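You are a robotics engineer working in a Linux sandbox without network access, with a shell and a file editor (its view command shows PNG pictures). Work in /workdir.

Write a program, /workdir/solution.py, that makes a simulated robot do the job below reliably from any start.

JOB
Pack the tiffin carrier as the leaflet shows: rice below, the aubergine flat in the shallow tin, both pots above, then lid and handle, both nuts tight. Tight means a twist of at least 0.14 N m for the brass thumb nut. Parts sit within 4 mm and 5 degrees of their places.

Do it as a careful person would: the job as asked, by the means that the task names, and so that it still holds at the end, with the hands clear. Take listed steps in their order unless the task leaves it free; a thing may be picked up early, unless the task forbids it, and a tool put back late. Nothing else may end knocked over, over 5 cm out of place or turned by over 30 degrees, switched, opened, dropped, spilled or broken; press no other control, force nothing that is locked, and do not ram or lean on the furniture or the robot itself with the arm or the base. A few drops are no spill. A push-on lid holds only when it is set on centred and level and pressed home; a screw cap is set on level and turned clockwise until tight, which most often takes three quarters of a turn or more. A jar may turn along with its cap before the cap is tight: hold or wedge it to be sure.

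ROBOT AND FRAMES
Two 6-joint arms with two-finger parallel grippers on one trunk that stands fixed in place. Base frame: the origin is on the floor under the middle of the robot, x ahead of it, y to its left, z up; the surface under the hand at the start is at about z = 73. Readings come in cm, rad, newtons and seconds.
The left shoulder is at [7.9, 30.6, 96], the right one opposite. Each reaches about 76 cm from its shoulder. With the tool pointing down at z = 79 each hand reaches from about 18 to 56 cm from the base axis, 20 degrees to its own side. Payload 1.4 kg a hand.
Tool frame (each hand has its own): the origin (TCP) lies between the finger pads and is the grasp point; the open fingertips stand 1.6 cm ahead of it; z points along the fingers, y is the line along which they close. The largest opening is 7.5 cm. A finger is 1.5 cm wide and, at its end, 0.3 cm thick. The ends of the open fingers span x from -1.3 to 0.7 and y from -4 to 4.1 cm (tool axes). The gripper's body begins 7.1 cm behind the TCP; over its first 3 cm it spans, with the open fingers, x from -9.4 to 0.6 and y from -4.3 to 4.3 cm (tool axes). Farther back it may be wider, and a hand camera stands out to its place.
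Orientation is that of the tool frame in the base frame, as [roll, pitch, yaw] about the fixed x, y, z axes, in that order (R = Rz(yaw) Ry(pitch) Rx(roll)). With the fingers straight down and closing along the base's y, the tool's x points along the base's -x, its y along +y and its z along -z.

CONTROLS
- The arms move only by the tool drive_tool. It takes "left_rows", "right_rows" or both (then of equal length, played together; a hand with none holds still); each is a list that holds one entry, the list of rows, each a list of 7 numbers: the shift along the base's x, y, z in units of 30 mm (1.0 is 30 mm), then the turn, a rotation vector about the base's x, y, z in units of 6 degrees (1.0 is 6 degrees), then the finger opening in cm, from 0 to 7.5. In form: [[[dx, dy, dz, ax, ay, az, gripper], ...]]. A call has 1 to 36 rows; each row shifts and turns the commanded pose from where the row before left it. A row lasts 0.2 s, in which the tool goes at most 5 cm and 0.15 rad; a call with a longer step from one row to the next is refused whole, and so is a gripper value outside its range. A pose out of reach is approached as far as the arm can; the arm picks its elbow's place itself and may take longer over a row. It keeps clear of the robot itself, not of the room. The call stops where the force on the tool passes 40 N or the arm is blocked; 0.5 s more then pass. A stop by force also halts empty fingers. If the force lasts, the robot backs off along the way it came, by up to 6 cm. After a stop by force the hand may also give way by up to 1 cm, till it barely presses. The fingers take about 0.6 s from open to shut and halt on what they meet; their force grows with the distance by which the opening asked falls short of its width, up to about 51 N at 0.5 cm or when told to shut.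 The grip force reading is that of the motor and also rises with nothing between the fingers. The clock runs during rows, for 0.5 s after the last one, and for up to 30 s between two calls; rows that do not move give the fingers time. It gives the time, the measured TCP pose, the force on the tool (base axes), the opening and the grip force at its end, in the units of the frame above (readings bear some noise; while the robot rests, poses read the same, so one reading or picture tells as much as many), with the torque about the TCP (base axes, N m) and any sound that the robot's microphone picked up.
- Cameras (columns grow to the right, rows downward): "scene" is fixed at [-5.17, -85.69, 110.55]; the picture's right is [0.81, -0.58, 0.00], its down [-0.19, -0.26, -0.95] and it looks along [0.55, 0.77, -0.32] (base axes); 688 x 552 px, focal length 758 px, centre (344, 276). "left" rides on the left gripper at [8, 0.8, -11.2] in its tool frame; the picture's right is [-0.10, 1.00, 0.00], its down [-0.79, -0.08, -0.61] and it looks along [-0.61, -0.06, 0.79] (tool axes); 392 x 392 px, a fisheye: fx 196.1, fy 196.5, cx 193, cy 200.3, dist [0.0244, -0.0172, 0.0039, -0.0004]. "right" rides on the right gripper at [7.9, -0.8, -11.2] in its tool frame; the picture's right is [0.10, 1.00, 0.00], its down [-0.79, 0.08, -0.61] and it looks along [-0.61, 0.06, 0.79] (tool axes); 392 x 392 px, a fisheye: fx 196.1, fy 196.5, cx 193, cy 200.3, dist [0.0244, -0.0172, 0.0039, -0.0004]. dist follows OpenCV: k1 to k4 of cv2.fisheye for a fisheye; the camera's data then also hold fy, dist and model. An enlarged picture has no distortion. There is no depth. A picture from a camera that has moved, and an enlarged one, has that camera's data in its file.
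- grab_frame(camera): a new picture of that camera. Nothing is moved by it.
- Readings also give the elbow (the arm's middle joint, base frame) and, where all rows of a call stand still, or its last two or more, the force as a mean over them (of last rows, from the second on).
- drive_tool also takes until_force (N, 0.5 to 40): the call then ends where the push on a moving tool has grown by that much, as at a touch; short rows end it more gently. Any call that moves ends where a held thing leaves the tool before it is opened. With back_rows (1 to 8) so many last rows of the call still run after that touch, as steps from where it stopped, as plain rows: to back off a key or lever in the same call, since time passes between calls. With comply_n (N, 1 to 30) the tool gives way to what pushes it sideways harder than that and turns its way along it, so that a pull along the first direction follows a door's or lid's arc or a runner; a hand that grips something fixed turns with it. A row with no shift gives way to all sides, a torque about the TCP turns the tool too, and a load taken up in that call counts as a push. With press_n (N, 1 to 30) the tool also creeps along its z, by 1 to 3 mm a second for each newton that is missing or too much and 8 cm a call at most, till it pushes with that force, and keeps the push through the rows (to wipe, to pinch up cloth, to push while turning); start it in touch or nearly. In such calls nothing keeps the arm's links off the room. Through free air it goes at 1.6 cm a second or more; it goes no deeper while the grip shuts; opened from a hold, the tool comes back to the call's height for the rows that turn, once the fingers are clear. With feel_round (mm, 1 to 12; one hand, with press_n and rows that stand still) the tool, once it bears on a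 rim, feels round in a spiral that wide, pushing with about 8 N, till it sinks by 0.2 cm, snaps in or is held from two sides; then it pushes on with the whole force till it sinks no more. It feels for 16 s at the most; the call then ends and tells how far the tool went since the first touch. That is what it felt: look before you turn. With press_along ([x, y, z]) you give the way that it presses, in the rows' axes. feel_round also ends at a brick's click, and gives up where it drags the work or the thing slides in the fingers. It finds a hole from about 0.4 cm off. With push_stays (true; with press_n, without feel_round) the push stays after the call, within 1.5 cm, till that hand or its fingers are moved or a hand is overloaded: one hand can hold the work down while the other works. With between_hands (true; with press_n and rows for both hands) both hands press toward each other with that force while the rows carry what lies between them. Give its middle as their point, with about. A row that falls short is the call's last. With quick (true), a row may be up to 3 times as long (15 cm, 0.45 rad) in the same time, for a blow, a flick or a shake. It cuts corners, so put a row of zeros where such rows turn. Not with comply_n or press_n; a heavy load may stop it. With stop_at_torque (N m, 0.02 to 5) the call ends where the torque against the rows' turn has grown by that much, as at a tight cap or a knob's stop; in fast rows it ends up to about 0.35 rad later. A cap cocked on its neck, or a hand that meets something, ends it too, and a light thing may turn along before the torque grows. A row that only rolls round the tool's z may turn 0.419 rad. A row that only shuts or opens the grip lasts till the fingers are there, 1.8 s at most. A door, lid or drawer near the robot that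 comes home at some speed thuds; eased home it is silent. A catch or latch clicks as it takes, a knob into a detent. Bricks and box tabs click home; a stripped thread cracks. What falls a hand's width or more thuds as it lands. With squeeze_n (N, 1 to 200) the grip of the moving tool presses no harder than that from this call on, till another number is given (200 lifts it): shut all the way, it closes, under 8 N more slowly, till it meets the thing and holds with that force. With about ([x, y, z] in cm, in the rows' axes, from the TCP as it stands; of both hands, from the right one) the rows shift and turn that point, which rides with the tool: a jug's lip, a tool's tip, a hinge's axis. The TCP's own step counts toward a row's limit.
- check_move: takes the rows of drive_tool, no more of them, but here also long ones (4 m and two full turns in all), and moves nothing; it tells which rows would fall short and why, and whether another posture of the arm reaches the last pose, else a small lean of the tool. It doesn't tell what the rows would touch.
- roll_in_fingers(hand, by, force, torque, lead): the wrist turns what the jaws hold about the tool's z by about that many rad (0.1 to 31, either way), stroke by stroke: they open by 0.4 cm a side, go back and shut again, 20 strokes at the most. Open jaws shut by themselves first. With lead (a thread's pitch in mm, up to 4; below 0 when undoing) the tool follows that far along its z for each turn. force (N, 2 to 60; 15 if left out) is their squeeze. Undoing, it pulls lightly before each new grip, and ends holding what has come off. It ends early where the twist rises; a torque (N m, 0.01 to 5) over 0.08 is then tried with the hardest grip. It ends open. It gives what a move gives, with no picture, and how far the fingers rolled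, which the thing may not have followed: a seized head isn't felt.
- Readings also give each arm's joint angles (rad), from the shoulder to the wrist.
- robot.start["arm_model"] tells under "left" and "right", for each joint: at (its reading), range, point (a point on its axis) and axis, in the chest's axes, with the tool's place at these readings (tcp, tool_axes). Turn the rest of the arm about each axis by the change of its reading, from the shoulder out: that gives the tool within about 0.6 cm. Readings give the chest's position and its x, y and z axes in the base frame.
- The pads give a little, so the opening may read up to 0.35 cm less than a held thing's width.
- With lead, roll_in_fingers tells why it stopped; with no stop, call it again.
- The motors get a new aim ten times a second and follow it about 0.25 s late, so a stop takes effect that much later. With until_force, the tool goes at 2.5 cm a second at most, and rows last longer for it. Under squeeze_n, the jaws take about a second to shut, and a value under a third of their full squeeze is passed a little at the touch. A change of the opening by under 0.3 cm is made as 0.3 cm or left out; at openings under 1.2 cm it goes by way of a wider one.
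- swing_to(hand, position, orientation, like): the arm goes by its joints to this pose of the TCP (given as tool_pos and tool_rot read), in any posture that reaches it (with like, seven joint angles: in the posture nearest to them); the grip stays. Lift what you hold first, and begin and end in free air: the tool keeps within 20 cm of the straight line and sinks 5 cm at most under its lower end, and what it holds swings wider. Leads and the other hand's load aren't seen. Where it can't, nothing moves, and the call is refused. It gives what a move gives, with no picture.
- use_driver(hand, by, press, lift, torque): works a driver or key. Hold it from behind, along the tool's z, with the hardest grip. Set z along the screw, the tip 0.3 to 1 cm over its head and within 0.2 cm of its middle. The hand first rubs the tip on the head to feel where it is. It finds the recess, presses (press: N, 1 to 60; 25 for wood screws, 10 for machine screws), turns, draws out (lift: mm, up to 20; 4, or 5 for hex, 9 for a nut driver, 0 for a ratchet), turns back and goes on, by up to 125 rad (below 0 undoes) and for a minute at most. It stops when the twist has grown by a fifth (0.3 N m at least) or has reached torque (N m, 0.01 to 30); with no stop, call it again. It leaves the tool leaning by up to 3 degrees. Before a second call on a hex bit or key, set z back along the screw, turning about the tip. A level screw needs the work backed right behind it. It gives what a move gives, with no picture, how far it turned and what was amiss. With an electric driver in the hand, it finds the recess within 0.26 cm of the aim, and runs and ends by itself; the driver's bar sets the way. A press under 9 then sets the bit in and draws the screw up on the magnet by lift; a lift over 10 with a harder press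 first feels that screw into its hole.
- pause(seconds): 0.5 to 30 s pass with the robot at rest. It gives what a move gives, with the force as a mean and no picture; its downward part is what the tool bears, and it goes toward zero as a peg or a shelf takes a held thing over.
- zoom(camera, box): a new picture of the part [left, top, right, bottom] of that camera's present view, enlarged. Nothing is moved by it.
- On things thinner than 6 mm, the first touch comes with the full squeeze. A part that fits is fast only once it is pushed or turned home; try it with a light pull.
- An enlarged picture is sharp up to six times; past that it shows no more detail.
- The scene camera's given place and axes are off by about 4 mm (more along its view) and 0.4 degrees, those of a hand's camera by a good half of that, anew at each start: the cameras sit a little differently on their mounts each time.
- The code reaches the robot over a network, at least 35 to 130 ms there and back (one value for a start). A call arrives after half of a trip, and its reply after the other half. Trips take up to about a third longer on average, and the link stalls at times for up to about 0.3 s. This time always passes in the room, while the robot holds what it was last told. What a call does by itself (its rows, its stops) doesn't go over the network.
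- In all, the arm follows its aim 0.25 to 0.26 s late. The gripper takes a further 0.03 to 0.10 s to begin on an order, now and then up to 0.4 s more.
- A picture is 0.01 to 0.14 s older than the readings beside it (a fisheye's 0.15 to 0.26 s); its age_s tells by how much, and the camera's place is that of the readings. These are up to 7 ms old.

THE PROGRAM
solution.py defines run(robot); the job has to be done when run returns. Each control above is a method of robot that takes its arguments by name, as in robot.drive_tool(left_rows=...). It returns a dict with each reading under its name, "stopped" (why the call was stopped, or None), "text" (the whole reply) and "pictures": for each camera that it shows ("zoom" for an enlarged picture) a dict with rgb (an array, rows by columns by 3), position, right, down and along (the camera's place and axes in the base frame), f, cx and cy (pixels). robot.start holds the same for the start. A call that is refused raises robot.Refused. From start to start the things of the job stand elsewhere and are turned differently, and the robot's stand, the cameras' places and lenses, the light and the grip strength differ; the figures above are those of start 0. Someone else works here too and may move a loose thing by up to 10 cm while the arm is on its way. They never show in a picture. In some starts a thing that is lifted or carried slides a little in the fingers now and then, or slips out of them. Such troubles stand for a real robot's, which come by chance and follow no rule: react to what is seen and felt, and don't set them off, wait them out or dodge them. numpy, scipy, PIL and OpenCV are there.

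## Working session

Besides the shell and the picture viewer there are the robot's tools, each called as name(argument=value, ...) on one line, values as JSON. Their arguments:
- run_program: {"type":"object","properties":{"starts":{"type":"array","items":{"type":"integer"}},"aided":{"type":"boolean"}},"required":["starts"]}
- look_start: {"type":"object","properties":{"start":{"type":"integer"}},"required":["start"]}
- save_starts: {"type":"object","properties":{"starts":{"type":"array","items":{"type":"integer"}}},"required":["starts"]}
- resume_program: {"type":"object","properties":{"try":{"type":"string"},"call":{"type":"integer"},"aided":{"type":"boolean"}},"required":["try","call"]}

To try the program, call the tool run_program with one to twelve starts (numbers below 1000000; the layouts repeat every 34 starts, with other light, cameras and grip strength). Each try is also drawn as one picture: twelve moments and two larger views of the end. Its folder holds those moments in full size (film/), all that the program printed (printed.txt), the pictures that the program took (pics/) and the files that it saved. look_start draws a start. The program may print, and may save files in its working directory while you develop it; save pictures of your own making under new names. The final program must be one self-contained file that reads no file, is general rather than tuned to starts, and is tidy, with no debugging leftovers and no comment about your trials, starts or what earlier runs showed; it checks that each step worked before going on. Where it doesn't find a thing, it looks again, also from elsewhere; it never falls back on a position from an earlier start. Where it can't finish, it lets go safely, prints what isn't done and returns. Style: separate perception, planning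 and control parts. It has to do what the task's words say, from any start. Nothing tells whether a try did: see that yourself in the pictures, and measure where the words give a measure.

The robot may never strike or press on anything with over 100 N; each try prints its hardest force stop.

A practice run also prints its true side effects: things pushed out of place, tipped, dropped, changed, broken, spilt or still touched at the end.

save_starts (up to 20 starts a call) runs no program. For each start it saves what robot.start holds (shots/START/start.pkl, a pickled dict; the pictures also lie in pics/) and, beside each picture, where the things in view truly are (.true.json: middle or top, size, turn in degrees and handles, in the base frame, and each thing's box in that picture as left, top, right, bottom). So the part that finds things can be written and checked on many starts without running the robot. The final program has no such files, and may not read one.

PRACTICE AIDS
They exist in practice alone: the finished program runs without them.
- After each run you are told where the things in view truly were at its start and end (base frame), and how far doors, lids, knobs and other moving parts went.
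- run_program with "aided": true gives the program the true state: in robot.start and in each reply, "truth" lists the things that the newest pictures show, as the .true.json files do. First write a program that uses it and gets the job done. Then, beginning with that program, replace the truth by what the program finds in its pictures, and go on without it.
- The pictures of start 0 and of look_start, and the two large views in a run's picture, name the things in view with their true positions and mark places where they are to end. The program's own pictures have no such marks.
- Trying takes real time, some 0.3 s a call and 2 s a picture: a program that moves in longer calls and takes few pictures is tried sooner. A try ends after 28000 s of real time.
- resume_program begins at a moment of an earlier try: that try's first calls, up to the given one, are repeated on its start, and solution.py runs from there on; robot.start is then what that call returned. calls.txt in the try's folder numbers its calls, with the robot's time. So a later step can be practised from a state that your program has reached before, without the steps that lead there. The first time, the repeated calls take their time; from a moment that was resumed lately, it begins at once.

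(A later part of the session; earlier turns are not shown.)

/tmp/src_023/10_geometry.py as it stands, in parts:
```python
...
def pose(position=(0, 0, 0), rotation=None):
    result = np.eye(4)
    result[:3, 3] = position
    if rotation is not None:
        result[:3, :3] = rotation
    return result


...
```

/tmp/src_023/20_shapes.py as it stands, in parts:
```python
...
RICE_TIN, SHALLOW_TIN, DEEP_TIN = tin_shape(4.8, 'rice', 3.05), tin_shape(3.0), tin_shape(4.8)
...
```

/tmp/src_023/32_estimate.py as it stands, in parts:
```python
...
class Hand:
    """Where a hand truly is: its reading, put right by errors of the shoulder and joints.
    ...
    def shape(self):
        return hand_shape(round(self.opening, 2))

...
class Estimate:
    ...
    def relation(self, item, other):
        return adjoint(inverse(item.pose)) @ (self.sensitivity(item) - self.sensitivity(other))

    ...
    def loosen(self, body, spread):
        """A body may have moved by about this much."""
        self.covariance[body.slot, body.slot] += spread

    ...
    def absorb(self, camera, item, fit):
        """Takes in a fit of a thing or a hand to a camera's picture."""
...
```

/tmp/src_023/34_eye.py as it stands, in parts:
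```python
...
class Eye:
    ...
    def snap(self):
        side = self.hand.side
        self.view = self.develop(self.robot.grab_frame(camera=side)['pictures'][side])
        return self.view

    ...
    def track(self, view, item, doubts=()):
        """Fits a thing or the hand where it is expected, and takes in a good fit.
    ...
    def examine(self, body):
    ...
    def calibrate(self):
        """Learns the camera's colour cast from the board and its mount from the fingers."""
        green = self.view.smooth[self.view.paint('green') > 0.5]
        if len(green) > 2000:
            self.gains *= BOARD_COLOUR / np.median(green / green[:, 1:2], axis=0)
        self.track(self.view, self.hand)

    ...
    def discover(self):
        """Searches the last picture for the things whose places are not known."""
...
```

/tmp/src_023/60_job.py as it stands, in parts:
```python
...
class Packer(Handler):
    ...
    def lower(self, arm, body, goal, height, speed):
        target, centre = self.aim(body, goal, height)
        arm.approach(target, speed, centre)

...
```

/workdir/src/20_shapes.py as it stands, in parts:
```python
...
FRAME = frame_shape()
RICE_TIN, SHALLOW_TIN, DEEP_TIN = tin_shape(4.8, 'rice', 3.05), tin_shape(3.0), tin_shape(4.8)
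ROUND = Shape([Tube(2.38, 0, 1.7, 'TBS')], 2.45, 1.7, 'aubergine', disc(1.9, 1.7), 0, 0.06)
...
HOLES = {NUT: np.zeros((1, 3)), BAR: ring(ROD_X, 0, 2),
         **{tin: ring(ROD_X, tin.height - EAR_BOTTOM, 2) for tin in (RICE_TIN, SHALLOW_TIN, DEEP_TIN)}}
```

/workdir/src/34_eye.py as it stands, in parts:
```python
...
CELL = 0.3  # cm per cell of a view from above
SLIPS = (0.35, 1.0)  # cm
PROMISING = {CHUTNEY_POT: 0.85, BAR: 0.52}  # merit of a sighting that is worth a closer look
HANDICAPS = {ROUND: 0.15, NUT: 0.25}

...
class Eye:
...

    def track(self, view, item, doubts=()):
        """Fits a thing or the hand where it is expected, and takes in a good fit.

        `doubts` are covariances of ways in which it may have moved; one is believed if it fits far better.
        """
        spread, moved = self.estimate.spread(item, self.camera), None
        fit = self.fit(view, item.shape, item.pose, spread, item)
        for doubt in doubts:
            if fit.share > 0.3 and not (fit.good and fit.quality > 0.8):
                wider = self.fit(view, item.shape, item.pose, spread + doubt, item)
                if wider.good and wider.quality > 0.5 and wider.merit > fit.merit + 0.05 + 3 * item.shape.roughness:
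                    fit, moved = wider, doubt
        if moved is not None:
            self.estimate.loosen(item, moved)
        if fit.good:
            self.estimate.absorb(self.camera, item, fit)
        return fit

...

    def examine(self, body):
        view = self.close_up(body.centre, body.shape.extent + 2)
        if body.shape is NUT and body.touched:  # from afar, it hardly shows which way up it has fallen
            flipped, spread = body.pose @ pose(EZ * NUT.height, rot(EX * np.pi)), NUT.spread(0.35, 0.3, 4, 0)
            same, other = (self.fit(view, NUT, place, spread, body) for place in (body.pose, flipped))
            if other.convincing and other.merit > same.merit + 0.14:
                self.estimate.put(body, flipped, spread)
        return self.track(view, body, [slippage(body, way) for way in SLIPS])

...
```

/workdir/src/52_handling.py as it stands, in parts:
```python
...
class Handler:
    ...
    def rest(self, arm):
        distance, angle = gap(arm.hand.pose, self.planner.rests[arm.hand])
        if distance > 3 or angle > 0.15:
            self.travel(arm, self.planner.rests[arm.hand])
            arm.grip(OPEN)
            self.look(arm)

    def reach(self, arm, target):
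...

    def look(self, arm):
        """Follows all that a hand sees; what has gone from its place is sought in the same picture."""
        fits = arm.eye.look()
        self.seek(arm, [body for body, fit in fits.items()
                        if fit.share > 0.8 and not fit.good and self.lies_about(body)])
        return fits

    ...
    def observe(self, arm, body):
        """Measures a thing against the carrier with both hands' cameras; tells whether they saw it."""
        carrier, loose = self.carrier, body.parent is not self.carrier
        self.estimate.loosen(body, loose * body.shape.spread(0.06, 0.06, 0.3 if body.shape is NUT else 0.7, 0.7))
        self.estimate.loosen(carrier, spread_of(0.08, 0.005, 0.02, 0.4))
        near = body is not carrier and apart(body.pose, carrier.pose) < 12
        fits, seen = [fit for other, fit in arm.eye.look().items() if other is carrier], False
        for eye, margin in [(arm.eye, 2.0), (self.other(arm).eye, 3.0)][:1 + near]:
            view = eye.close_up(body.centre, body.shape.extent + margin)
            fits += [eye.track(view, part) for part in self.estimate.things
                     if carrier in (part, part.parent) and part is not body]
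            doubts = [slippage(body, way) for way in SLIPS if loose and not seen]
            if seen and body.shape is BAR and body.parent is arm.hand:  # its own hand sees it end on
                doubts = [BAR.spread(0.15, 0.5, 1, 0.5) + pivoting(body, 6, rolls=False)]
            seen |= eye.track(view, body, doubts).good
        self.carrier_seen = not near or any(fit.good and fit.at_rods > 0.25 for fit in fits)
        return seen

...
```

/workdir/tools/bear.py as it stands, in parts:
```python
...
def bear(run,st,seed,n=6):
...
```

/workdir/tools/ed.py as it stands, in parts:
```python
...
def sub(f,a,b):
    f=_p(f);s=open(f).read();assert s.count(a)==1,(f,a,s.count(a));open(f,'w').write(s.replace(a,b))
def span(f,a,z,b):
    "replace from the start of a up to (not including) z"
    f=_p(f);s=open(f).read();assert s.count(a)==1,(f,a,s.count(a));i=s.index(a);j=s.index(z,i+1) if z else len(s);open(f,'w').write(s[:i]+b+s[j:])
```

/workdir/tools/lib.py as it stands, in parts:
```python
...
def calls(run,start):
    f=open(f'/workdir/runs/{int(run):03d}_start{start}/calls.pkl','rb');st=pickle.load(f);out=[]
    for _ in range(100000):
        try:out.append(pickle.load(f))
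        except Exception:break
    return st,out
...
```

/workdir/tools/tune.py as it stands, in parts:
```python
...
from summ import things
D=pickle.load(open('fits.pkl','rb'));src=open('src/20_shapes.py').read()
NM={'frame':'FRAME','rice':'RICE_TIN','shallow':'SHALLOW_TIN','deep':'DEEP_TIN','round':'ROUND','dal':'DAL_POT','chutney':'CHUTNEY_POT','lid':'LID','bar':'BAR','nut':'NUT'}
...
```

```bash
cd /workdir; cat src/32_estimate.py; sed -n 150,342p src/30_fit.py; cat tools/bear.py
```

```text
# =============================================================================
# Perception: one Kalman filter for the arms' errors and the things' places
# =============================================================================

class Hand:
    """Where a hand truly is: its reading, put right by errors of the shoulder and joints.

    A joint's error has a fixed offset, a sag under the arm's weight, a part
    that drifts with the posture and some play.
    """

    DRIFT = np.array([0.1, 0.12, 0.15, 0.25, 0.25, 0.25]) * DEG
    SIZES = np.r_[1.0, 0.5, 0.5, np.repeat([0.6, 2.2, 2.2, 1.2, 1.2], 3) * DEG, DRIFT, DRIFT / 2]

    def __init__(self, side, linkage, slot):
        self.side, self.linkage, self.slot = side, linkage, slot
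        self.errors = np.zeros(len(self.SIZES))
        self.reading = self.pose = self.sensitivity = self.opening = self.mount = None

    @property
    def shape(self):
        return hand_shape(round(self.opening, 2))

    def shoulder_error(self):
        return pose(self.linkage.base) @ twist(self.errors[:6]) @ pose(-self.linkage.base)

    def room(self, wanted):
        """For one true pose or many, the least angle that any joint has left."""
        angles = self.linkage.solve(inverse(self.shoulder_error()) @ wanted)[0] - self.errors[6:12]
        return np.minimum(angles - self.linkage.limits[:, 0], self.linkage.limits[:, 1] - angles).min(-1)

    def corrected(self, reading):
        """The true pose for a reading, and how it moves with each error."""
        _, axes, points = self.linkage.solve(reading)
        lever = (axes * np.cross(carry(reading, (-4, 0, -12)) - points, -EZ)).sum(1) / 30
        mix = np.hstack([np.eye(6), np.diag(lever), np.eye(6), np.eye(6)])
        result = self.shoulder_error()
        for axis, point, error in zip(axes, points, mix @ self.errors[6:]):
            turn = rot(axis * error)
            result = result @ pose(point - turn @ point, turn)
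        return result @ reading, np.c_[adjoint(pose(self.linkage.base)),
                                       np.c_[np.cross(points, axes), axes].T @ mix]

    def refresh(self):
        self.pose, self.sensitivity = self.corrected(self.reading)

    def reading_for(self, wanted):
        reading = wanted
        for _ in range(3):
            reading = reading @ inverse(self.corrected(reading)[0]) @ wanted
        return reading


class Body:
    """A thing or a camera; `local` is its pose in the frame of what carries it.

    Its `kind` is the shape that it had before other parts were joined to it.
    """

    def __init__(self, name, shape, slot):
        self.name, self.shape, self.kind, self.slot = name, shape, shape, slot
        self.local, self.parent = np.eye(4), None
        self.known = self.touched = False
        self.failed_grips = []

    @property
    def pose(self):
        return self.local if self.parent is None else self.parent.pose @ self.local

    @property
    def centre(self):
        return carry(self.pose, self.shape.middle)

    @property
    def loaded(self):
        return self.shape is not self.kind


class Estimate:
    """All that is believed about hands, cameras and things, with its covariance."""

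    def __init__(self):
        self.hands, self.bodies = [], []
        self.covariance = np.zeros((0, 0))
        self.board, self.platter = self.add('board', BOARD), self.add('platter', PLATTER)

    @property
    def things(self):
        missing = self.missing
        return [body for body in self.bodies if body.shape and body.known and body.parent not in missing]

    @property
    def missing(self):
        return [body for body in self.bodies if not body.known]

    def load(self, hand):
        """The thing that a hand carries, if any."""
        return next((body for body in self.things if body.parent is hand), None)

    def extend(self, spread):
        old = len(self.covariance)
        self.covariance = np.pad(self.covariance, (0, len(spread)))
        self.covariance[old:, old:] = spread
        return slice(old, old + len(spread))

    def add_hand(self, side, linkage):
        self.hands.append(Hand(side, linkage, self.extend(np.diag(Hand.SIZES ** 2))))
        return self.hands[-1]

    def add(self, name, shape=None):
        self.bodies.append(Body(name, shape, self.extend(np.zeros((6, 6)))))
        return self.bodies[-1]

    def sensitivity(self, item):
        """How an item's pose in the base frame moves with each unknown."""
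        result = np.zeros((6, len(self.covariance)))
        while isinstance(item, Body):
            result[:, item.slot] = adjoint(item.pose)
            item = item.parent
        if item is not None:
            result[:, item.slot] = item.sensitivity
        return result

    def relation(self, item, other):
        return adjoint(inverse(item.pose)) @ (self.sensitivity(item) - self.sensitivity(other))

    def spread(self, item, other=None):
        """The covariance of an item's pose as seen from another."""
        relation = self.relation(item, other)
        return relation @ self.covariance @ relation.T

    def hand_moved(self, hand, reading):
        """Takes a new reading; what was known of drift and play fades with the way gone."""
        if hand.reading is not None:
            way = abs(hand.linkage.solve(reading)[0] - hand.linkage.solve(hand.reading)[0])
            way = way + 0.5 * way.max()
            keep = np.r_[np.ones(18), np.exp(-way / 1.5), np.exp(-way / 0.02)]
            hand.errors *= keep
            self.covariance[hand.slot] *= keep[:, None]
            self.covariance[:, hand.slot] *= keep
            self.covariance[hand.slot, hand.slot] += np.diag((1 - keep ** 2) * Hand.SIZES ** 2)
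        hand.reading = reading
        hand.refresh()

    def loosen(self, body, spread):
        """A body may have moved by about this much."""
        self.covariance[body.slot, body.slot] += spread

    def put(self, body, local, spread, parent=None):
        """Forgets where a body was."""
        body.local, body.parent, body.known = local, parent, True
        self.covariance[body.slot] = self.covariance[:, body.slot] = 0
        self.loosen(body, spread)

    def hand_over(self, body, parent):
        """A body is carried by another parent from now on."""
        change = np.eye(len(self.covariance))
        change[body.slot] = self.relation(body, parent)
        self.covariance = change @ self.covariance @ change.T
        body.local, body.parent = inverse(parent.pose) @ body.pose if parent else body.pose, parent

    def merge(self, body, whole, local):
        """A body has become a part of another."""
        whole.shape = whole.shape.joined(body.shape, local)
        self.bodies.remove(body)

    def correct(self, step):
        for hand in self.hands:
            hand.errors += step[hand.slot]
            hand.refresh()
        for body in self.bodies:
            body.local = body.local @ twist(step[body.slot])

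    def absorb(self, camera, item, fit):
        """Takes in a fit of a thing or a hand to a camera's picture."""
        sizes, directions = np.linalg.eigh(fit.information)
        sizes, directions = np.sqrt(sizes[sizes > 1e-3]), directions[:, sizes > 1e-3].T
        root = sizes[:, None] * directions
        noise = np.eye(len(root)) + root @ fit.shape.vagueness(inverse(fit.pose)[:3, 3]) @ root.T
        rows = root @ self.relation(item, camera)
        shared = self.covariance @ rows.T
        gain = shared @ np.linalg.inv(rows @ shared + noise)
        total = np.zeros(len(gain))
        for _ in range(2):
            offset = untwist(inverse(item.pose) @ camera.pose @ fit.pose)
            step = gain @ (root @ offset + directions @ fit.pull / sizes + rows @ total) - total
            self.correct(step)
            total += step
        self.covariance -= gain @ shared.T
        self.covariance = (self.covariance + self.covariance.T) / 2

    def floor(self, points):
        """The height of the table, or of what stands on it, under some points."""
        heights = np.full(len(points), TABLE_Z)
        for body in self.things:
            if body.shape.floor and body.parent is None:
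                local = carry(inverse(levelled(body.pose)), points) * (1, 1, 0) + EZ * (body.shape.floor - 0.05)
                level = body.pose[2, 3] + body.shape.floor
                heights = np.maximum(heights, level * (body.shape.distance(local) < 0))
        return heights

    def vacant(self, point):
        return all(body.shape.distance(carry(inverse(body.pose), point)) > 0
                   for body in self.things if body.shape not in FIXED)

    def screens(self, camera, shape, place, item=None):
        """What may hide parts of a shape at some place from a camera."""
        into = inverse(camera.pose)
        target = carry(into @ place, shape.middle)
        found = [(STAND, into, 0.0)]
        for other in self.hands + self.things:
            frame = into @ other.pose
            middle = carry(frame, other.shape.middle)
            nearest = target * np.clip(middle @ target / (target @ target), 0, 1)
            if other not in (item, self.board) and \
                    np.linalg.norm(middle - nearest) < other.shape.extent + shape.extent:
                found.append((other.shape, frame, 0.1 if isinstance(other, Hand) else -0.03))
        return found



def gradients(layers):
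    """Strength and direction of the change in a picture of several layers."""
    dx = cv2.Sobel(layers, cv2.CV_32F, 1, 0, scale=1 / 8)
    dy = cv2.Sobel(layers, cv2.CV_32F, 0, 1, scale=1 / 8)
    cosine, sine = (dx * dx - dy * dy).sum(-1), (2 * dx * dy).sum(-1)
    return np.hypot(cosine, sine) ** 0.5, np.arctan2(sine, cosine) / 2


def sample(layers, pixels):
    pixels = pixels.astype(np.float32)
    return cv2.remap(layers, pixels[..., 0], pixels[..., 1], cv2.INTER_LINEAR,
                     borderMode=cv2.BORDER_REPLICATE)


class Trace:
    """The part of a shape's outline and face that a picture shows."""

    def __init__(self, view, shape, placed, screens):
        self.view, self.placed, self.paint = view, placed, shape.paint
        self.layer = shape.paint if shape.paint in (*COLOURED, 'board') else None
        eye = inverse(placed)[:3, 3]
        points, tangents, curves = shape.outline(eye)
        facing = np.r_[~shape.hides(eye, points, -0.03), np.ones(len(shape.face), bool)]
        points = np.vstack([points, shape.face])
        pixels, seen = view.project(carry(placed, points))
        seen &= facing
        for screen, frame, margin in screens:
            local = inverse(frame) @ placed
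            seen[seen] = ~screen.hides(carry(local, eye), carry(local, points[seen]), margin)
        self.share, self.face = seen.sum() / max(facing.sum(), 1), shape.face[seen[len(curves):]]
        seen = np.flatnonzero(seen[:len(curves)])
        self.points, self.pixels, self.curves = points[seen], pixels[seen], curves[seen]
        self.along = unit(self.shift(self.points + 0.01 * tangents[seen]))
        self.normals = np.c_[-self.along[:, 1], self.along[:, 0]]
        # Pixels moved per unit of the shape's own twist.
        self.motion = np.stack([self.shift(carry(step, self.points)) / 1e-4 for step in STEPS], -1)

    def shift(self, points):
        return self.view.project(carry(self.placed, points))[0] - self.pixels

    def cells(self, points, twists):
        moved = points + twists[:, None, :3] + np.cross(twists[:, None, 3:], points)
        pixels, shown = self.view.project(carry(self.placed, moved))
        pixels = np.where(shown[..., None], pixels + 0.5, 0).astype(int)
        return pixels[..., 1], pixels[..., 0], shown

    def nearness(self, twists, tolerance, stride=1):
        """For each twist, the share of the outline that comes near an edge."""
        rows, columns, shown = self.cells(self.points[::stride], twists)
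        facing = np.arctan2(self.normals[::stride, 1], self.normals[::stride, 0])
        bins = np.round(facing / np.pi * View.BINS).astype(int) % View.BINS
        away = self.view.edge_distances(self.layer)[bins, rows, columns].astype(float)
        return np.where(shown, 1 / (1 + (away / tolerance) ** 3), 0.25).mean(1)

    def painted(self, twists):
        """For each twist, the share of the face that shows its paint."""
        if not len(self.face):
            return np.ones(len(twists))
        rows, columns, shown = self.cells(self.face, twists)
        return np.where(shown, self.view.paint(self.paint)[rows, columns], 0.5).mean(1)

    def spill(self, shape):
        """The share of the shape's surroundings that has its own colour, or is as yellow as food."""
        border = cv2.convexHull(self.view.project(carry(self.placed, shape.skin()))[0].astype(np.float32))
        border = np.linspace(border, np.roll(border, 1, 0), 4, endpoint=False).reshape(1, -1, 2)
        inside, outside = (np.log(sample(self.view.smooth, size * border + (1 - size) * border.mean(1))[0] + 4)
                           for size in (0.6, 1.25))
        alike = ramp(np.linalg.norm(outside - np.median(inside, axis=0), axis=1), 0.4, 0.2)
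        return np.maximum(alike, ramp(outside[:, 1] - outside[:, 2], 0.8, 1.2)).mean()

    def offsets(self, span):
        """Pixels from each outline point to its edge, and how clear that edge is."""
        steps = np.arange(-span - 1, span + 1.1, 0.5)
        line = self.pixels[:, None] + steps[:, None] * self.normals[:, None]
        lines = np.hstack([line + side * self.along[:, None] for side in (-0.7, 0.7)])
        one, other = np.hsplit(self.view.profiles(self.layer, lines), 2)
        tones = (one + other) / 2
        change = np.linalg.norm(tones[:, 2:] - tones[:, :-2], axis=-1)
        before, peak, after = change[:, :-2], change[:, 1:-1], change[:, 2:]
        slant = np.linalg.norm(one - other, axis=-1)[:, 2:-2] / 1.4
        place = steps[2:-2] + 0.25 * (after - before) / np.maximum(2 * peak - before - after, 1e-9)
        found = (peak >= before) & (peak > after) & (peak > FAINT_EDGE) & (slant < 0.7 * peak)
        merit = found * np.minimum(peak, 3 * CLEAR_EDGE) ** 0.5 * np.exp(-(steps[2:-2] / span) ** 2)
        best = np.arange(len(merit)), merit.argmax(1)
        return (np.where(found[best], place[best], 0),
                found[best] * np.minimum(peak[best] / CLEAR_EDGE, 1) ** 0.5)


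class Fit:
    """A shape's pose in the frame of a camera, from one picture.

    `guess` and `spread` are the expected pose and the covariance of its twist.
    `screens` lists (shape, pose, margin) of what may stand in the way.
    """

    def __init__(self, view, shape, guess, spread, screens=()):
        self.view, self.shape, self.screens = view, shape, screens
        self.guess, self.spread = guess, spread + 1e-9 * np.eye(6)
        self.stiffness = np.linalg.inv(self.spread)
        self.pose = guess
        self.quality = self.at_rods = self.painted = self.share = self.surprise = 0
        self.information, self.pull = np.zeros((6, 6)), np.zeros(6)
        if self.search():
            self.refine()

    @property
    def merit(self):
        return self.quality + 0.5 * self.painted - 0.003 * self.surprise

    @property
    def good(self):
        """Enough to confirm a thing where it was expected."""
        pallor = ramp(self.painted, 0.5, 0.15) * (self.shape.paint in COLOURED)
        return self.quality > 0.42 + 0.2 * pallor and self.surprise < 60

    @property
    def convincing(self):
        """Enough to name a thing that was not expected."""
        if self.shape.paint in COLOURED:
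            return self.good and self.painted > 0.3 and self.quality > 0.82 - 0.25 * self.painted
        if self.shape is BAR:
            return self.good and self.painted > 0.3 and self.merit > 0.76
        return self.good and self.quality > 0.58 and self.painted > (0.25 if self.shape.paint == 'steel' else 0.6)

    def trace(self):
        trace = Trace(self.view, self.shape, self.pose, self.screens)
        return trace if len(trace.points) > 8 else None

    def search(self):
        """Sifts random poses from coarse to fine; tells whether the shape is in view."""
        random = np.random.default_rng(0)
        root = np.linalg.cholesky(self.spread)
        elite, tolerance = np.zeros((1, 6)), np.inf
        for stage in range(7):
            trace = self.trace()
            if not trace:
                return False
            motion = trace.motion.reshape(-1, 6) @ root
            sizes, directions = np.linalg.eigh(2 * motion.T @ motion / len(motion))
            sizes = np.sqrt(sizes.clip(1e-9))
            if sizes[-1] < 1:
                break
            width = np.minimum(1.2 if stage == 0 else 0.7, tolerance / sizes)
            tolerance = max(1.5, min(tolerance / 1.7, sizes[-1] / 4))
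            count = 900 if stage == 0 and sizes[-1] > 6 else 250
            twists = np.vstack([elite, elite[random.integers(len(elite), size=count)]
                                + (random.normal(size=(count, 6)) * width) @ (root @ directions).T])
            strain = twists + untwist(inverse(self.guess) @ self.pose)
            score = (trace.nearness(twists, tolerance, 1 + len(trace.points) // 130)
                     + 0.5 * trace.painted(twists) - 0.003 * ((strain @ self.stiffness) * strain).sum(1))
            poses = [self.pose @ twist(twists[k]) for k in np.argsort(-score)[:10]]
            self.pose = poses[0]
            elite = np.array([untwist(inverse(self.pose) @ other) for other in poses])
            if tolerance == 1.5 and stage:
                break
        return True

    def refine(self):
        """Robust least squares on the distances from the outline to the edges."""
        for span in (5, 3.5, 2.5, 2.5):
            trace = self.trace()
            if not trace:
                return
            slope = np.einsum('ni,nij->nj', trace.normals, trace.motion)
            offset, trust = trace.offsets(span)
            member = (trace.curves == np.unique(trace.curves)[:, None]).astype(float)
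            strain = untwist(inverse(self.guess) @ self.pose)
            noise = np.hypot(0.7, self.shape.roughness * np.linalg.norm(slope[:, :3], axis=1))
            rows = np.c_[slope, offset] / noise[:, None]
            step = np.zeros(6)
            for _ in range(4):
                miss = rows[:, 6] - rows[:, :6] @ step
                weight = trust / (1 + (miss * 2.5 / span) ** 2)
                # Blur and chamfers shift a whole curve, so each curve may have a bias.
                sums = member @ (rows * weight[:, None])
                normal = rows.T @ (rows * weight[:, None]) - sums.T @ (sums / (member @ weight + 3)[:, None])
                step = np.linalg.solve(normal[:6, :6] + self.stiffness,
                                       normal[:6, 6] - self.stiffness @ strain)
            self.pose = self.pose @ twist(step)
        matches, outer = trust * np.exp(-0.5 * (miss / 1.2) ** 2), abs(trace.points[:, 0]) > 6.7
        self.quality, self.at_rods = matches.mean(), matches[outer].sum() / max(outer.sum(), 20)
        self.painted, self.share = trace.painted(step[None])[0], trace.share
        if self.shape is NUT:  # a patch of food or wood may look like brass, but does not stand out
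            self.quality *= ramp(trace.spill(NUT), 0.6, 0.25)
        if self.shape is BAR:  # its plate mirrors what is round it, so it is known by its wooden grip
            wood = matches[trace.points[:, 2] > BAR_GRIP - 0.9]
            pixels = self.view.project(carry(self.pose, strip((-1.5, -0.5, 0.5, 1.5), [0], BAR_GRIP)))[0]
            self.painted = sample(self.view.paint('wood'), pixels[None]).mean() * wood.sum() / max(len(wood), 10)
        self.surprise = (strain + step) @ self.stiffness @ (strain + step)
        self.information, self.pull = normal[:6, :6], normal[:6, 6] - normal[:6, :6] @ step


# bear.py SEEDS RUN:START..: the first six looks with several search seeds
from lib import *
_rng=np.random.default_rng
class Feed:
    def __init__(s,run,st):
        d=f'/workdir/runs/{run:03d}_start{st}'
        s.start=pickle.load(open(d+'/calls.pkl' if os.path.exists(d+'/calls.pkl') else f'/workdir/shots/{st}/start.pkl','rb'))
        s.f=[f for f in sorted(glob.glob(d+'/pics/*.png'),key=lambda f:int(os.path.basename(f).split('_')[0])) if 'zoom' not in f and '000_' not in f];s.i=0
    def grab_frame(s,camera):return {'pictures':{camera:load(s.f[s.i])}}
def bear(run,st,seed,n=6):
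    np.random.default_rng=lambda _:_rng(seed);r=Feed(run,st);pk=Packer(r);E=pk.estimate;q=[]
    for r.i in range(n):
        e=arm_of(pk,r.f[r.i].split('_')[-1][:-4]).eye;f=e.look().get(E.board);q.append(round(100*f.quality) if f else 0)
        if r.i<6:
            e.calibrate()
            if E.board.known:e.find_platter()
            else:e.find_board()
    return q,np.concatenate([(inverse(E.board.pose)@a.eye.camera.pose)[:3,3] for a in pk.arms.values()]),pk
if __name__=='__main__':
  for a in sys.argv[2:]:
    R=[bear(*map(int,a.split(':')),k,int(os.environ.get('N',6))) for k in range(int(sys.argv[1]))];m=np.median([r[1] for r in R],0)
    if os.environ.get('V'):
        for q,x,pk in R:print(q,x,pk.estimate.board.pose[:2,3])
    print(a,R[0][0],[round(abs(r[1]-m).max(),1).item() for r in R],flush=True)
```

```bash
cd /workdir; sed -n 1,148p src/30_fit.py; cat tools/lib.py tools/ed.py; for s in 2012 2027 2030 2036; do echo $s; cat runs/023_start$s/printed.txt; done; ls runs/023_start2036; grep -n "left the\|leaves\|slip" runs/023_start20{12,27,30,36}/calls.txt | cut -c1-220
```

```text
# =============================================================================
# Perception: pictures, and fitting a shape's outline to them
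# =============================================================================

FAINT_EDGE, CLEAR_EDGE = 0.014, 0.05  # change of tone per pixel
FOODS = ('aubergine', 'dal', 'chutney')
COLOURED = (*FOODS, 'brass')
BOARD_COLOUR = np.array([0.83, 1.0, 0.79])
STEPS = [twist(1e-4 * axis) for axis in np.eye(6)]


def ramp(value, zero, one):
    return np.clip((value - zero) / (one - zero), 0, 1)


def kept(method):
    """Makes a view work out a layer only once."""
    def recall(view, paint):
        if (method, paint) not in view.layers:
            view.layers[method, paint] = method(view, paint)
        return view.layers[method, paint]
    return recall


class View:
    """One picture with its lens. Pixel centres lie at whole numbers."""

    BINS = 8

    def __init__(self, picture, gains=1.0):
        self.rgb = np.ascontiguousarray(picture['rgb'])
        self.size = np.array(self.rgb.shape[1::-1])
        self.focal = np.array([picture['f'], picture.get('fy', picture['f'])])
        self.centre = np.array([picture['cx'], picture['cy']]) - 0.5
        self.lens = np.r_[picture['dist'][::-1], 1] if picture.get('model') == 'fisheye' else None
        axes = np.c_[picture['right'], picture['down'], picture['along']]
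        self.reading = pose(picture['position'], rot(rotvec(axes)))
        self.smooth = cv2.GaussianBlur((self.rgb * gains).astype(np.float32), (0, 0), 0.9)
        self.layers = {}

    def project(self, points):
        """Pixels of points in the camera's frame, and which are in the picture."""
        across = np.hypot(points[..., 0], points[..., 1]) + 1e-9
        if self.lens is None:
            ahead = points[..., 2] > 0.1 * across
            scale = 1 / np.where(ahead, points[..., 2], 1)
        else:
            angle = np.minimum(np.arctan2(across, points[..., 2]), 1.5)
            ahead = angle < 1.03
            scale = angle * np.polyval(self.lens, angle * angle) / across
        pixels = points[..., :2] * scale[..., None] * self.focal + self.centre
        return pixels, ahead & ((pixels > 2) & (pixels < self.size - 3)).all(-1)

    def rays(self, pixels):
        flat = (np.asarray(pixels, float) - self.centre) / self.focal
        if self.lens is None:
            return unit(np.concatenate([flat, np.ones_like(flat[..., :1])], -1))
        angle = radius = np.linalg.norm(flat, axis=-1, keepdims=True)
        for _ in range(4):
            angle = radius / np.polyval(self.lens, angle * angle)
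        return np.concatenate([unit(flat) * np.sin(angle), np.cos(angle)], -1)

    @kept
    def paint(self, name):
        """How much each pixel looks like a material, from 0 to 1."""
        red, green, blue = np.moveaxis(np.log(self.smooth + 4), -1, 0)
        warm, gold = red - green, green - blue
        if name == 'green':
            return ramp(0.5 * gold.clip(max=0.35) - warm, 0.04, 0.2) * ramp(green, 3.0, 3.5)
        if name == 'board':
            return self.filled(self.paint('green'))
        if name == 'aubergine':
            return ramp(warm + gold, 0.75, 1.4) * ramp(gold, 0.35, 0.65)
        if name == 'dal':
            return ramp(gold, 0.65, 1.1) * ramp(warm, 0.6, 0.42)
        if name == 'chutney':
            return ramp(warm - 0.7 * gold, 0.12, 0.32) * ramp(gold, 1.1, 0.8)
        if name == 'wood':
            return ramp(warm, 0.12, 0.22)
        if name == 'brass':
            glare = ramp(gold, 0.1, 0.2) * ramp(green, 5.25, 5.4)
            return np.maximum(ramp(gold, 0.5, 0.8) * ramp(gold - warm, 0.4, 0.7), glare)
        grey = ramp(np.hypot(2 * (warm - 0.07), gold - 0.08), 0.4, 0.22)
        if name == 'china':
            return grey * ramp(green, 4.5, 4.9)
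        if name == 'empty':
            return grey - self.paint('rice')
        if name == 'rice':
            light = self.smooth[..., 1]
            grain = abs(cv2.GaussianBlur(light, (0, 0), 1.2) - cv2.GaussianBlur(light, (0, 0), 3))
            grain = cv2.medianBlur((20 * grain).clip(0, 255).astype(np.uint8), 21) / np.float32(20)
            return grey * ramp(green, 4.3, 4.7) * ramp(grain, 0.5, 1.0)
        return grey if name == 'steel' else np.ones_like(grey)

    def filled(self, layer):
        """A layer whose largest patch is made convex, so that what lies on it leaves no edges."""
        solid = (layer > 0.6).astype(np.uint8)
        contours = cv2.findContours(solid, cv2.RETR_EXTERNAL, cv2.CHAIN_APPROX_NONE)[0]
        if not contours:
            return layer
        rays = self.rays(max(contours, key=cv2.contourArea)[:, 0])
        flat = (rays[:, :2] / rays[:, 2:].clip(0.05)).astype(np.float32)
        hull = rays[cv2.convexHull(flat, returnPoints=False)[:, 0]]
        border = np.linspace(hull, np.roll(hull, -1, 0), 16, axis=1).reshape(-1, 3)
        patch = cv2.fillPoly(0 * layer, [self.project(border)[0].round().astype(np.int32)], 1)
        return np.maximum(layer, cv2.erode(patch, np.ones((5, 5), np.uint8)))

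    @kept
    def tints(self, paint):
        """Layers of colour that light and shade leave alone, in which a thing of some paint stands out."""
        if paint == 'board':
            return 1.5 * self.paint(paint)
        red, green, blue = np.moveaxis(np.log(self.smooth + 8), -1, 0)
        tint = np.dstack([red - green - 0.07, green - blue - 0.08])
        return np.dstack([1.3 * tint / np.sqrt((tint ** 2).sum(-1, keepdims=True) + 0.25),
                          (0.3 if paint == 'aubergine' else 0.8) * self.paint(paint)])

    @kept
    def tones(self, paint):
        """Layers whose changes mark edges. As logarithms, they keep their contrast in shade."""
        return blend(np.log(self.smooth + 12), paint, paint and self.tints(paint))

    def profiles(self, paint, lines):
        """The tones along lines of pixels, each against the mean of its line."""
        colours = sample(self.smooth, lines) + 12
        return blend(colours / colours.mean(1, keepdims=True), paint,
                     paint and sample(self.tints(paint), lines))

    @kept
    def edge_distances(self, paint):
        """For each direction, how far every pixel is from an edge that faces that way."""
        strength, facing = gradients(self.tones(paint))
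        edges = cv2.Canny((1e4 * strength * np.cos(facing)).astype(np.int16),
                          (1e4 * strength * np.sin(facing)).astype(np.int16),
                          1e4 * FAINT_EDGE, 2e4 * FAINT_EDGE, L2gradient=True) > 0
        layers = [edges & (np.cos(2 * (facing - k * np.pi / self.BINS)) > 0.75)
                  for k in range(self.BINS)]
        return np.array([cv2.distanceTransform((~layer).astype(np.uint8), cv2.DIST_L2, 3)
                         for layer in layers]).clip(0, 999).astype(np.float16)


def blend(colours, name, tints):
    """The layers in which the edges of a thing of some paint show best."""
    red, green, blue = np.moveaxis(colours, -1, 0)
    light = (red + green + blue) / 3
    if name is None:
        return np.dstack([light, 2 * (red - green), green - blue])
    return np.dstack([0.7 * light * (name in COLOURED), tints])
import sys,os,glob,pickle,json,time
os.environ['OMP_NUM_THREADS']='1';os.environ['OPENBLAS_NUM_THREADS']='1'
sys.path.insert(0,'/workdir/tools')
from mont import mont
P={}
for _f in sorted(glob.glob(os.environ.get('SRC','/workdir/src')+'/[0-8]*.py')): exec(compile(open(_f).read(),_f,'exec'))
np.set_printoptions(suppress=True,linewidth=200,precision=2)
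SH={'frame':FRAME,'rice':RICE_TIN,'shallow':SHALLOW_TIN,'deep':DEEP_TIN,'round':ROUND,'dal':DAL_POT,'chutney':CHUTNEY_POT,'lid':LID,'bar':BAR,'nut':NUT,'platter':PLATTER,'board':BOARD}
def shape_of(name):
    for k,v in SH.items():
        if k in name.split(): return v
def true_pose(t):
    s=shape_of(t['name']);c=t['centre']
    return upright(c[0],c[1],(c[2]-s.height/2) if t['tilt'] else t['foot_top_z'][0],(t['yaw']+(90 if s in(BOARD,PLATTER) else 0))*DEG)
def draw(fit,k=1,im=None):
    v=fit.view
    if im is None:im=cv2.resize((255*(v.rgb[...,::-1]/255)**.7).astype('u1'),None,fx=k,fy=k,interpolation=cv2.INTER_CUBIC)
    tr=fit.trace()
    if tr:
        d,w=tr.offsets(2.5)
        for u,a,b in zip(tr.pixels,d,w):
            cv2.circle(im,tuple((((u+.5)*k-.5)*16).round().astype(int).tolist()),14,(255,255,0) if b>0 and abs(a)<1.5 else (255,0,255),-1,cv2.LINE_AA,4)
    return im
def read_pose(r,s): return pose(r[s+'_tool_pos'],Rotation.from_euler('xyz',r[s+'_tool_rot']).as_matrix())
def load(f):
    p=json.load(open(f.replace('.png','.json')));p['rgb']=cv2.imread(f)[...,::-1].copy();return p
def ortho(v,cam,o,ex,ey,w,h,s):
    u=np.arange(w[0],w[1],1/s);vv=np.arange(h[1],h[0],-1/s);U,V=np.meshgrid(u,vv)
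    X=np.array(o)+U[...,None]*ex+V[...,None]*ey;q=v.project(carry(inverse(cam),X))[0].astype('f')
    return cv2.remap(v.rgb[...,::-1].copy(),q[...,0],q[...,1],cv2.INTER_CUBIC)
def grid(im,w,h,s,g=.5):
    im=(255*(im/255)**g).astype('u1');o=im.copy()
    for u in range(int(np.ceil(w[0])),int(w[1])+1):x=int(round((u-w[0])*s));cv2.line(o,(x,0),(x,9999),(255,255,0));cv2.putText(im,str(u),(x+2,12),0,.4,(0,0,255))
    for u in range(int(np.ceil(h[0])),int(h[1])+1):y=int(round((h[1]-u)*s));cv2.line(o,(0,y),(9999,y),(255,255,0));cv2.putText(im,str(u),(2,y-2),0,.4,(0,0,255))
    return cv2.addWeighted(im,.7,o,.3,0)
def calls(run,start):
    f=open(f'/workdir/runs/{int(run):03d}_start{start}/calls.pkl','rb');st=pickle.load(f);out=[]
    for _ in range(100000):
        try:out.append(pickle.load(f))
        except Exception:break
    return st,out
def picture(c):
    p=dict(list(c[2]['pictures'].values())[0]);p['rgb']=cv2.imdecode(p['rgb'],1);return p
def commands(st,cs,side):
    "(call, commanded pose, reading, rows, reply)"
    T=read_pose(st,side);out=[]
    for i,(n,k,r) in enumerate(cs):
        if side+'_rows' in k:
            rows=np.array(k[side+'_rows'][0]);T=T.copy()
            for x in rows:T[:3,3]+=x[:3]*3;T[:3,:3]=rot(x[3:6]*6*DEG)@T[:3,:3]
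            if r['stopped']:T=read_pose(r,side)
            out.append((i+1,T,read_pose(r,side),rows,r))
    return out
class _U(pickle.Unpickler):
    def persistent_load(s, k): return None if k == 'robot' else globals()[k[1:]] if k[0] == 'G' else SH[k]
def state(run,start,call): return _U(open(f'/workdir/runs/{int(run):03d}_start{start}/state_{call}.pkl','rb')).load()
def states(run,start): return sorted(int(f.split('_')[-1][:-4]) for f in glob.glob(f'/workdir/runs/{int(run):03d}_start{start}/state_*.pkl'))
def pics(cs): return {k+1:c for k,c in enumerate([(*c,i+1) for i,c in enumerate(cs) if c[2].get('pictures')])}
def arm_of(pk,side): return next(a for a in pk.arms.values() if a.side==side)
def _p(f): return '/workdir/'+(f if '.' in f else f'src/{f}.py')
def sub(f,a,b):
    f=_p(f);s=open(f).read();assert s.count(a)==1,(f,a,s.count(a));open(f,'w').write(s.replace(a,b))
def span(f,a,z,b):
    "replace from the start of a up to (not including) z"
    f=_p(f);s=open(f).read();assert s.count(a)==1,(f,a,s.count(a));i=s.index(a);j=s.index(z,i+1) if z else len(s);open(f,'w').write(s[:i]+b+s[j:])
2012
Trying again: stopped in row 9 (right hand): the held thing left the tool; the commanded pose is now the measured one
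Gave up (not found: chutney pot). Not done: chutney pot, lid, handle, nut, nut.
2027
Trying again: stopped in row 5 (left hand): the held thing left the tool; the commanded pose is now the measured one
The carrier is packed, and both nuts are tight.
2030
Trying again: stopped in row 4 (right hand): the held thing left the tool; the commanded pose is now the measured one
Trying again: the nut does not go over the rods
The carrier is packed, and both nuts are tight.
2036
Trying again: stopped in row 12 (right hand): the held thing left the tool; the commanded pose is now the measured one
Gave up (not found: dal pot). Not done: dal pot, chutney pot, lid, handle, nut, nut.
calls.txt
film
film.png
pics
printed.txt
solution.py
```

```bash
cd /workdir; cat src/50_arm.py; cat tools/pp.py
```

```text
# =============================================================================
# Control: one arm
# =============================================================================

FAST, CAREFUL, SLOW = 3.2, 2.2, 0.7  # cm a row
TURN_LENGTH = 25.0  # cm of travel that take as long as a turn of one rad
WRIST_SLACK = 1.4 * DEG
STILL, TCP = np.zeros(6), np.zeros(3)


class Failure(Exception):
    """The job cannot be finished."""


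class Setback(Failure):
    """A step did not work out, but may at another attempt."""


class Stopped(Setback):
    """A move was cut short."""


class Arm:
    """Drives one hand through true poses."""

    def __init__(self, robot, estimate, side):
        self.robot, self.estimate, self.side = robot, estimate, side
        self.hand = estimate.add_hand(side, Linkage(robot.start['arm_model'][side], robot.start['chest position']))
        self.opening, self.torque, self.time = OPEN, 0.0, 0.0
        self.note(robot.start)
        self.eye = Eye(robot, estimate, self.hand)

    def note(self, reply):
        self.hand.opening = reply[f'{self.side}_grip_width']
        self.torque, self.time = reply[f'{self.side}_wrist_torque'][2], reply['t']
        turn = Rotation.from_euler('xyz', reply[f'{self.side}_tool_rot']).as_matrix()
        self.estimate.hand_moved(self.hand, pose(reply[f'{self.side}_tool_pos'], turn))

    def play(self, steps, **options):
        """Sends steps, each a shift and a rotation vector; tells why they were stopped, if they were."""
        rows = [np.r_[step[:3] / 3, step[3:] / (6 * DEG), self.opening].round(5).tolist() for step in steps]
        for first in range(0, len(rows), 36):
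            try:
                reply = self.robot.drive_tool(**{f'{self.side}_rows': [rows[first:first + 36]]}, **options)
            except self.robot.Refused as refusal:
                return str(refusal)
            self.note(reply)
            if reply['stopped'] or 'out of reach' in reply['text']:
                return reply['stopped']
        return None

    def steps_along(self, path, speed):
        """Steps from the present reading through some true poses, gentle at both ends."""
        path = [self.hand.pose, *path]
        ways = np.cumsum([0] + [1e-6 + max(np.multiply(gap(*pair), (1, TURN_LENGTH))) for pair in zip(path, path[1:])])
        count = int(ways[-1] / speed) + (2 if ways[-1] > speed else 1)
        paces = np.minimum(np.arange(count) + 1, count - np.arange(count)).clip(max=2)
        places = np.interp(np.cumsum(paces) / paces.sum() * ways[-1], ways, np.arange(len(path)) - 1e-9)
        readings = [self.hand.reading] + [
            self.hand.reading_for(between(*path[int(place):int(place) + 2], place % 1)) for place in places]
        return [np.r_[(new - old)[:3, 3], rotvec(new[:3, :3] @ old[:3, :3].T)]
                for old, new in zip(readings, readings[1:])]

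    def follow(self, path, speed, rest=2):
        if stopped := self.play(self.steps_along(path, speed) + [STILL] * rest):
            raise Stopped(stopped)
        distance, angle = gap(self.hand.pose, path[-1])
        if distance > 3 or angle > 0.25:
            raise Stopped('the arm fell short')

    def nudge(self, centre, shift, yaw):
        """Shifts a point of the tool by the three large joints, since those of the wrist stick."""
        reading = self.hand.reading
        _, axes, points = self.hand.linkage.solve(reading)
        angles = np.zeros(6)
        angles[:3] = np.linalg.solve(np.cross(axes, carry(reading, centre) - points)[:3].T, shift)
        angles[5] = (angles[0] - yaw) * (abs(yaw) > 0.25 * DEG)
        step = np.r_[angles @ np.cross(axes, reading[:3, 3] - points), angles @ axes]
        if stopped := self.play([step, STILL, STILL]):
            raise Stopped(stopped)

    def miss(self, target, centre):
        """The shift of a point of the tool and the turn that are still to be made."""
        return (carry(target, centre) - carry(self.hand.pose, centre),
                rotvec(target[:3, :3] @ self.hand.pose[:3, :3].T))

    def approach(self, target, speed, centre=TCP):
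        """Goes straight to a pose, but leaves out a turn that is too small for the wrist."""
        shift, turn = self.miss(target, centre)
        self.follow([target if np.linalg.norm(turn) > WRIST_SLACK else pose(shift) @ self.hand.pose], speed)

    def settle(self, target, tolerance, centre=TCP, reach=1.0, tries=6):
        """Brings the soft arm to a pose, as judged within some reach of a point of the tool.

        Tells how far off it stays.
        """
        for left in range(tries, -1, -1):
            shift, turn = self.miss(target, centre)
            off = np.linalg.norm(np.r_[shift * (1, 1, 0.5), reach * turn[2]])
            crooked = np.linalg.norm(turn) > WRIST_SLACK and left > tries - 3
            if not left or off < tolerance and not crooked:
                return off
            if crooked or off > 0.5 or shift[2] < -0.4:
                self.approach(target, SLOW if off < 1 else CAREFUL, centre)
            else:
                self.nudge(centre, shift, turn[2] * (reach * abs(turn[2]) > tolerance / 2))

    def lift(self, height):
        """Rises by some height, even if it has been bearing down."""
        target = raised(self.hand.pose, height)
        self.follow([target], SLOW)
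        self.settle(target, 0.7, tries=2)

    def turning(self, axis, angle, speed):
        """Steps that turn the hand clockwise about the z axis of a frame."""
        path = [axis @ turned(-part) @ inverse(axis) @ self.hand.pose for part in np.linspace(0, angle, 24)]
        return np.array(self.steps_along(path, speed * TURN_LENGTH))

    def swivel(self, steps, **options):
        return self.play([*steps, STILL, STILL], quick=bool(abs(steps[:, 3:]).max() > 0.14), **options)

    def press(self, **options):
        """Presses what is held lightly down."""
        down = -self.hand.reading[:3, :3] @ self.hand.pose[2, :3]
        self.play([STILL] * 12, press_n=4.5, press_along=down.tolist(), **options)

    def grip(self, opening, squeeze=200):
        if opening != self.opening:
            self.opening = opening
            self.play([STILL] * 2, squeeze_n=squeeze)


# pp.py RUN START t0 t1: tool poses at the fisheye pictures
from lib import *
run,st,t0,t1=int(sys.argv[1]),sys.argv[2],float(sys.argv[3]),float(sys.argv[4])
d=f'/workdir/runs/{run:03d}_start{st}'
F={int(os.path.basename(f).split('_')[0]):f for f in glob.glob(d+'/pics/*.png')};N=sorted(set(F)-{0});CS=[l.split() for l in open(d+'/calls.txt') if 'drive' not in l]
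s0=pickle.load(open('/workdir/shots/0/start.pkl','rb'));M={s:inverse(read_pose(s0,s))@View(s0['pictures'][s]).reading for s in SIDES}
for n,c in zip(N,CS):
    sd=F[n].split('_')[-1][:-4]
    if t0<=float(c[1])<=t1 and sd in M:
        T=View(load(F[n])).reading@inverse(M[sd]);print(n,'c'+c[0],c[1],sd[0],T[:3,3].round(1),'z',T[:3,2].round(2),'x',T[:3,0].round(2))
```

```bash
cd /workdir/tools; cat > _e.py <<'E'
from ed import *
sub('52_handling','''        self.carrier_seen = not near or any(''','''        if body.shape in TINS:  # a tin hides most of the frame from the hand that holds it
            fits = fits[-1:]
        self.carrier_seen = not near or any(''')
sub('20_shapes','RICE_TIN, SHALLOW_TIN, DEEP_TIN = tin','TINS = RICE_TIN, SHALLOW_TIN, DEEP_TIN = tin')
sub('20_shapes','for tin in (RICE_TIN, SHALLOW_TIN, DEEP_TIN)}}','for tin in TINS}}')
span('34_eye','    def track(','    def examine(','''    def track(self, view, item, doubts=(), suspect=None):
        """Fits a thing or the hand where it is expected, and takes in a good fit.

        `doubts` are covariances of ways in which it, or else `suspect`, may be off; one is believed if it fits far better.
        """
        suspect, spread, moved = suspect or item, self.estimate.spread(item, self.camera), None
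        lever = self.estimate.relation(item, self.camera)[:, suspect.slot]
        fit = self.fit(view, item.shape, item.pose, spread, item)
        for doubt in doubts:
            if fit.share > 0.3 and not (fit.good and fit.quality > 0.8):
                wider = self.fit(view, item.shape, item.pose, spread + lever @ doubt @ lever.T, item)
                if wider.good and wider.quality > 0.5 and wider.merit > fit.merit + 0.05 + 3 * item.shape.roughness:
                    fit, moved = wider, doubt
        if moved is not None:
            self.estimate.loosen(suspect, moved)
        if fit.good:
            self.estimate.absorb(self.camera, item, fit)
        return fit

    def look(self, arm_doubts=()):
        """Takes a picture and follows what is large enough in it; gives the fits by thing.

        The board settles any doubts about what has been learnt of the arm.
        """
        view, board = self.snap(), self.estimate.board
        sizes = {body: body.shape.extent / np.linalg.norm(body.centre - self.camera.pose[:3, 3])
                 for body in self.estimate.things}
        return {body: self.track(view, body, arm_doubts if body is board else (), self.hand)
                for body in sorted(sizes, key=sizes.get, reverse=True) if sizes[body] > 0.07}

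''')
sub('34_eye','''`doubts` are covariances of ways in which it, or else `suspect`, may be off; one is believed if it fits far better.''','''`doubts` are covariances of how it, or else `suspect`, may be off; one is believed if it fits far better.''')
sub('34_eye','SLIPS = (0.35, 1.0)  # cm\n','SLIPS = (0.35, 1.0)  # cm\nARM_DOUBTS = [np.diag((share * Hand.SIZES) ** 2) for share in (0.25, 0.5, 1)]\n')
sub('52_handling','''                arm.eye.look()
                arm.eye.calibrate()''','''                arm.eye.look(ARM_DOUBTS)
                arm.eye.calibrate()''')
sub('52_handling','''    def look(self, arm):''','''    def look(self, arm, arm_doubts=()):''')
sub('52_handling','''        fits = arm.eye.look()
''','''        fits = arm.eye.look(arm_doubts)
''')
sub('52_handling','''                self.look(arm)
                arm.eye.discover()''','''                self.look(arm, ARM_DOUBTS)
                arm.eye.discover()''')
sub('tools/bear.py','e.look()','e.look(ARM_DOUBTS)')
E
python3 _e.py; (time V=1 N=8 timeout 200 python3 bear.py 10 23:2033) 2>&1 | tail -15 &
grep -n "look\|track" ../src/90_dev.py dry.py | cut -c1-200
python3 - <<'E'
import re
L=open('/workdir/runs/023_start2012/calls.txt').read().splitlines()
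print(len(L));print(L[100][:200])
for i,l in enumerate(L):
    if 'stop' in l.lower() and 'torque' not in l: print(l[:200])
E
wait
```

```text
../src/90_dev.py:59:_wrap(Eye, 'track', post=lambda f, *a: _draw(f, '~' if f.spread[0,0] > .12 and f.spread[2,2] > .12 and len(a) > 3 else ''))
dry.py:28:def look(e): m.p+=1;return {b:F for b in e.estimate.things}
dry.py:44:Eye.look=look;Eye.close_up=cu;Eye.track=Eye.examine=lambda *a:F;Eye.calibrate=lambda e:0;Eye.find_board=fb;Eye.find_platter=lambda e:0;Eye.discover=disc_
dry.py:68:wrapm(Planner,'route',rt);wrapm(Planner,'lookouts',lambda *a:0);wrapm(Planner,'parking',lambda *a:0)
554
101 146.0 s drive_tool
[0, 76, 74, 55, 85, 70, 69, 68] [-26.93  24.23  38.52 -26.74 -41.12  37.96] [45.64  6.91]
[0, 76, 76, 68, 81, 70, 69, 69] [-26.97  23.96  38.46 -27.1  -41.2   37.22] [45.45  8.05]
[0, 76, 75, 66, 83, 69, 69, 68] [-26.95  23.97  38.46 -27.28 -41.1   37.4 ] [45.7   7.83]
[0, 76, 74, 66, 84, 69, 70, 69] [-26.94  24.15  38.5  -27.27 -41.11  37.46] [45.68  7.78]
[0, 76, 76, 66, 84, 69, 67, 68] [-26.95  23.97  38.46 -27.26 -41.1   37.43] [45.7   7.82]
[0, 76, 74, 65, 84, 69, 69, 68] [-26.93  24.15  38.51 -27.27 -41.11  37.47] [45.71  7.76]
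[0, 76, 76, 69, 81, 70, 69, 68] [-26.98  23.98  38.46 -27.07 -41.2   37.27] [45.44  8.02]
[0, 76, 76, 65, 84, 69, 69, 68] [-26.95  23.97  38.47 -27.26 -41.1   37.41] [45.71  7.82]
[0, 76, 75, 65, 83, 69, 68, 68] [-26.94  23.97  38.47 -27.27 -41.1   37.42] [45.71  7.83]
[0, 76, 76, 65, 83, 69, 68, 68] [-26.94  23.97  38.47 -27.25 -41.11  37.43] [45.71  7.83]
23:2033 [0, 76, 74, 55, 85, 70, 69, 68] [0.5, 0.2, 0.0, 0.2, 0.0, 0.2, 0.2, 0.0, 0.0, 0.0]

real	0m18.129s
user	0m17.924s
sys	0m0.144s
```

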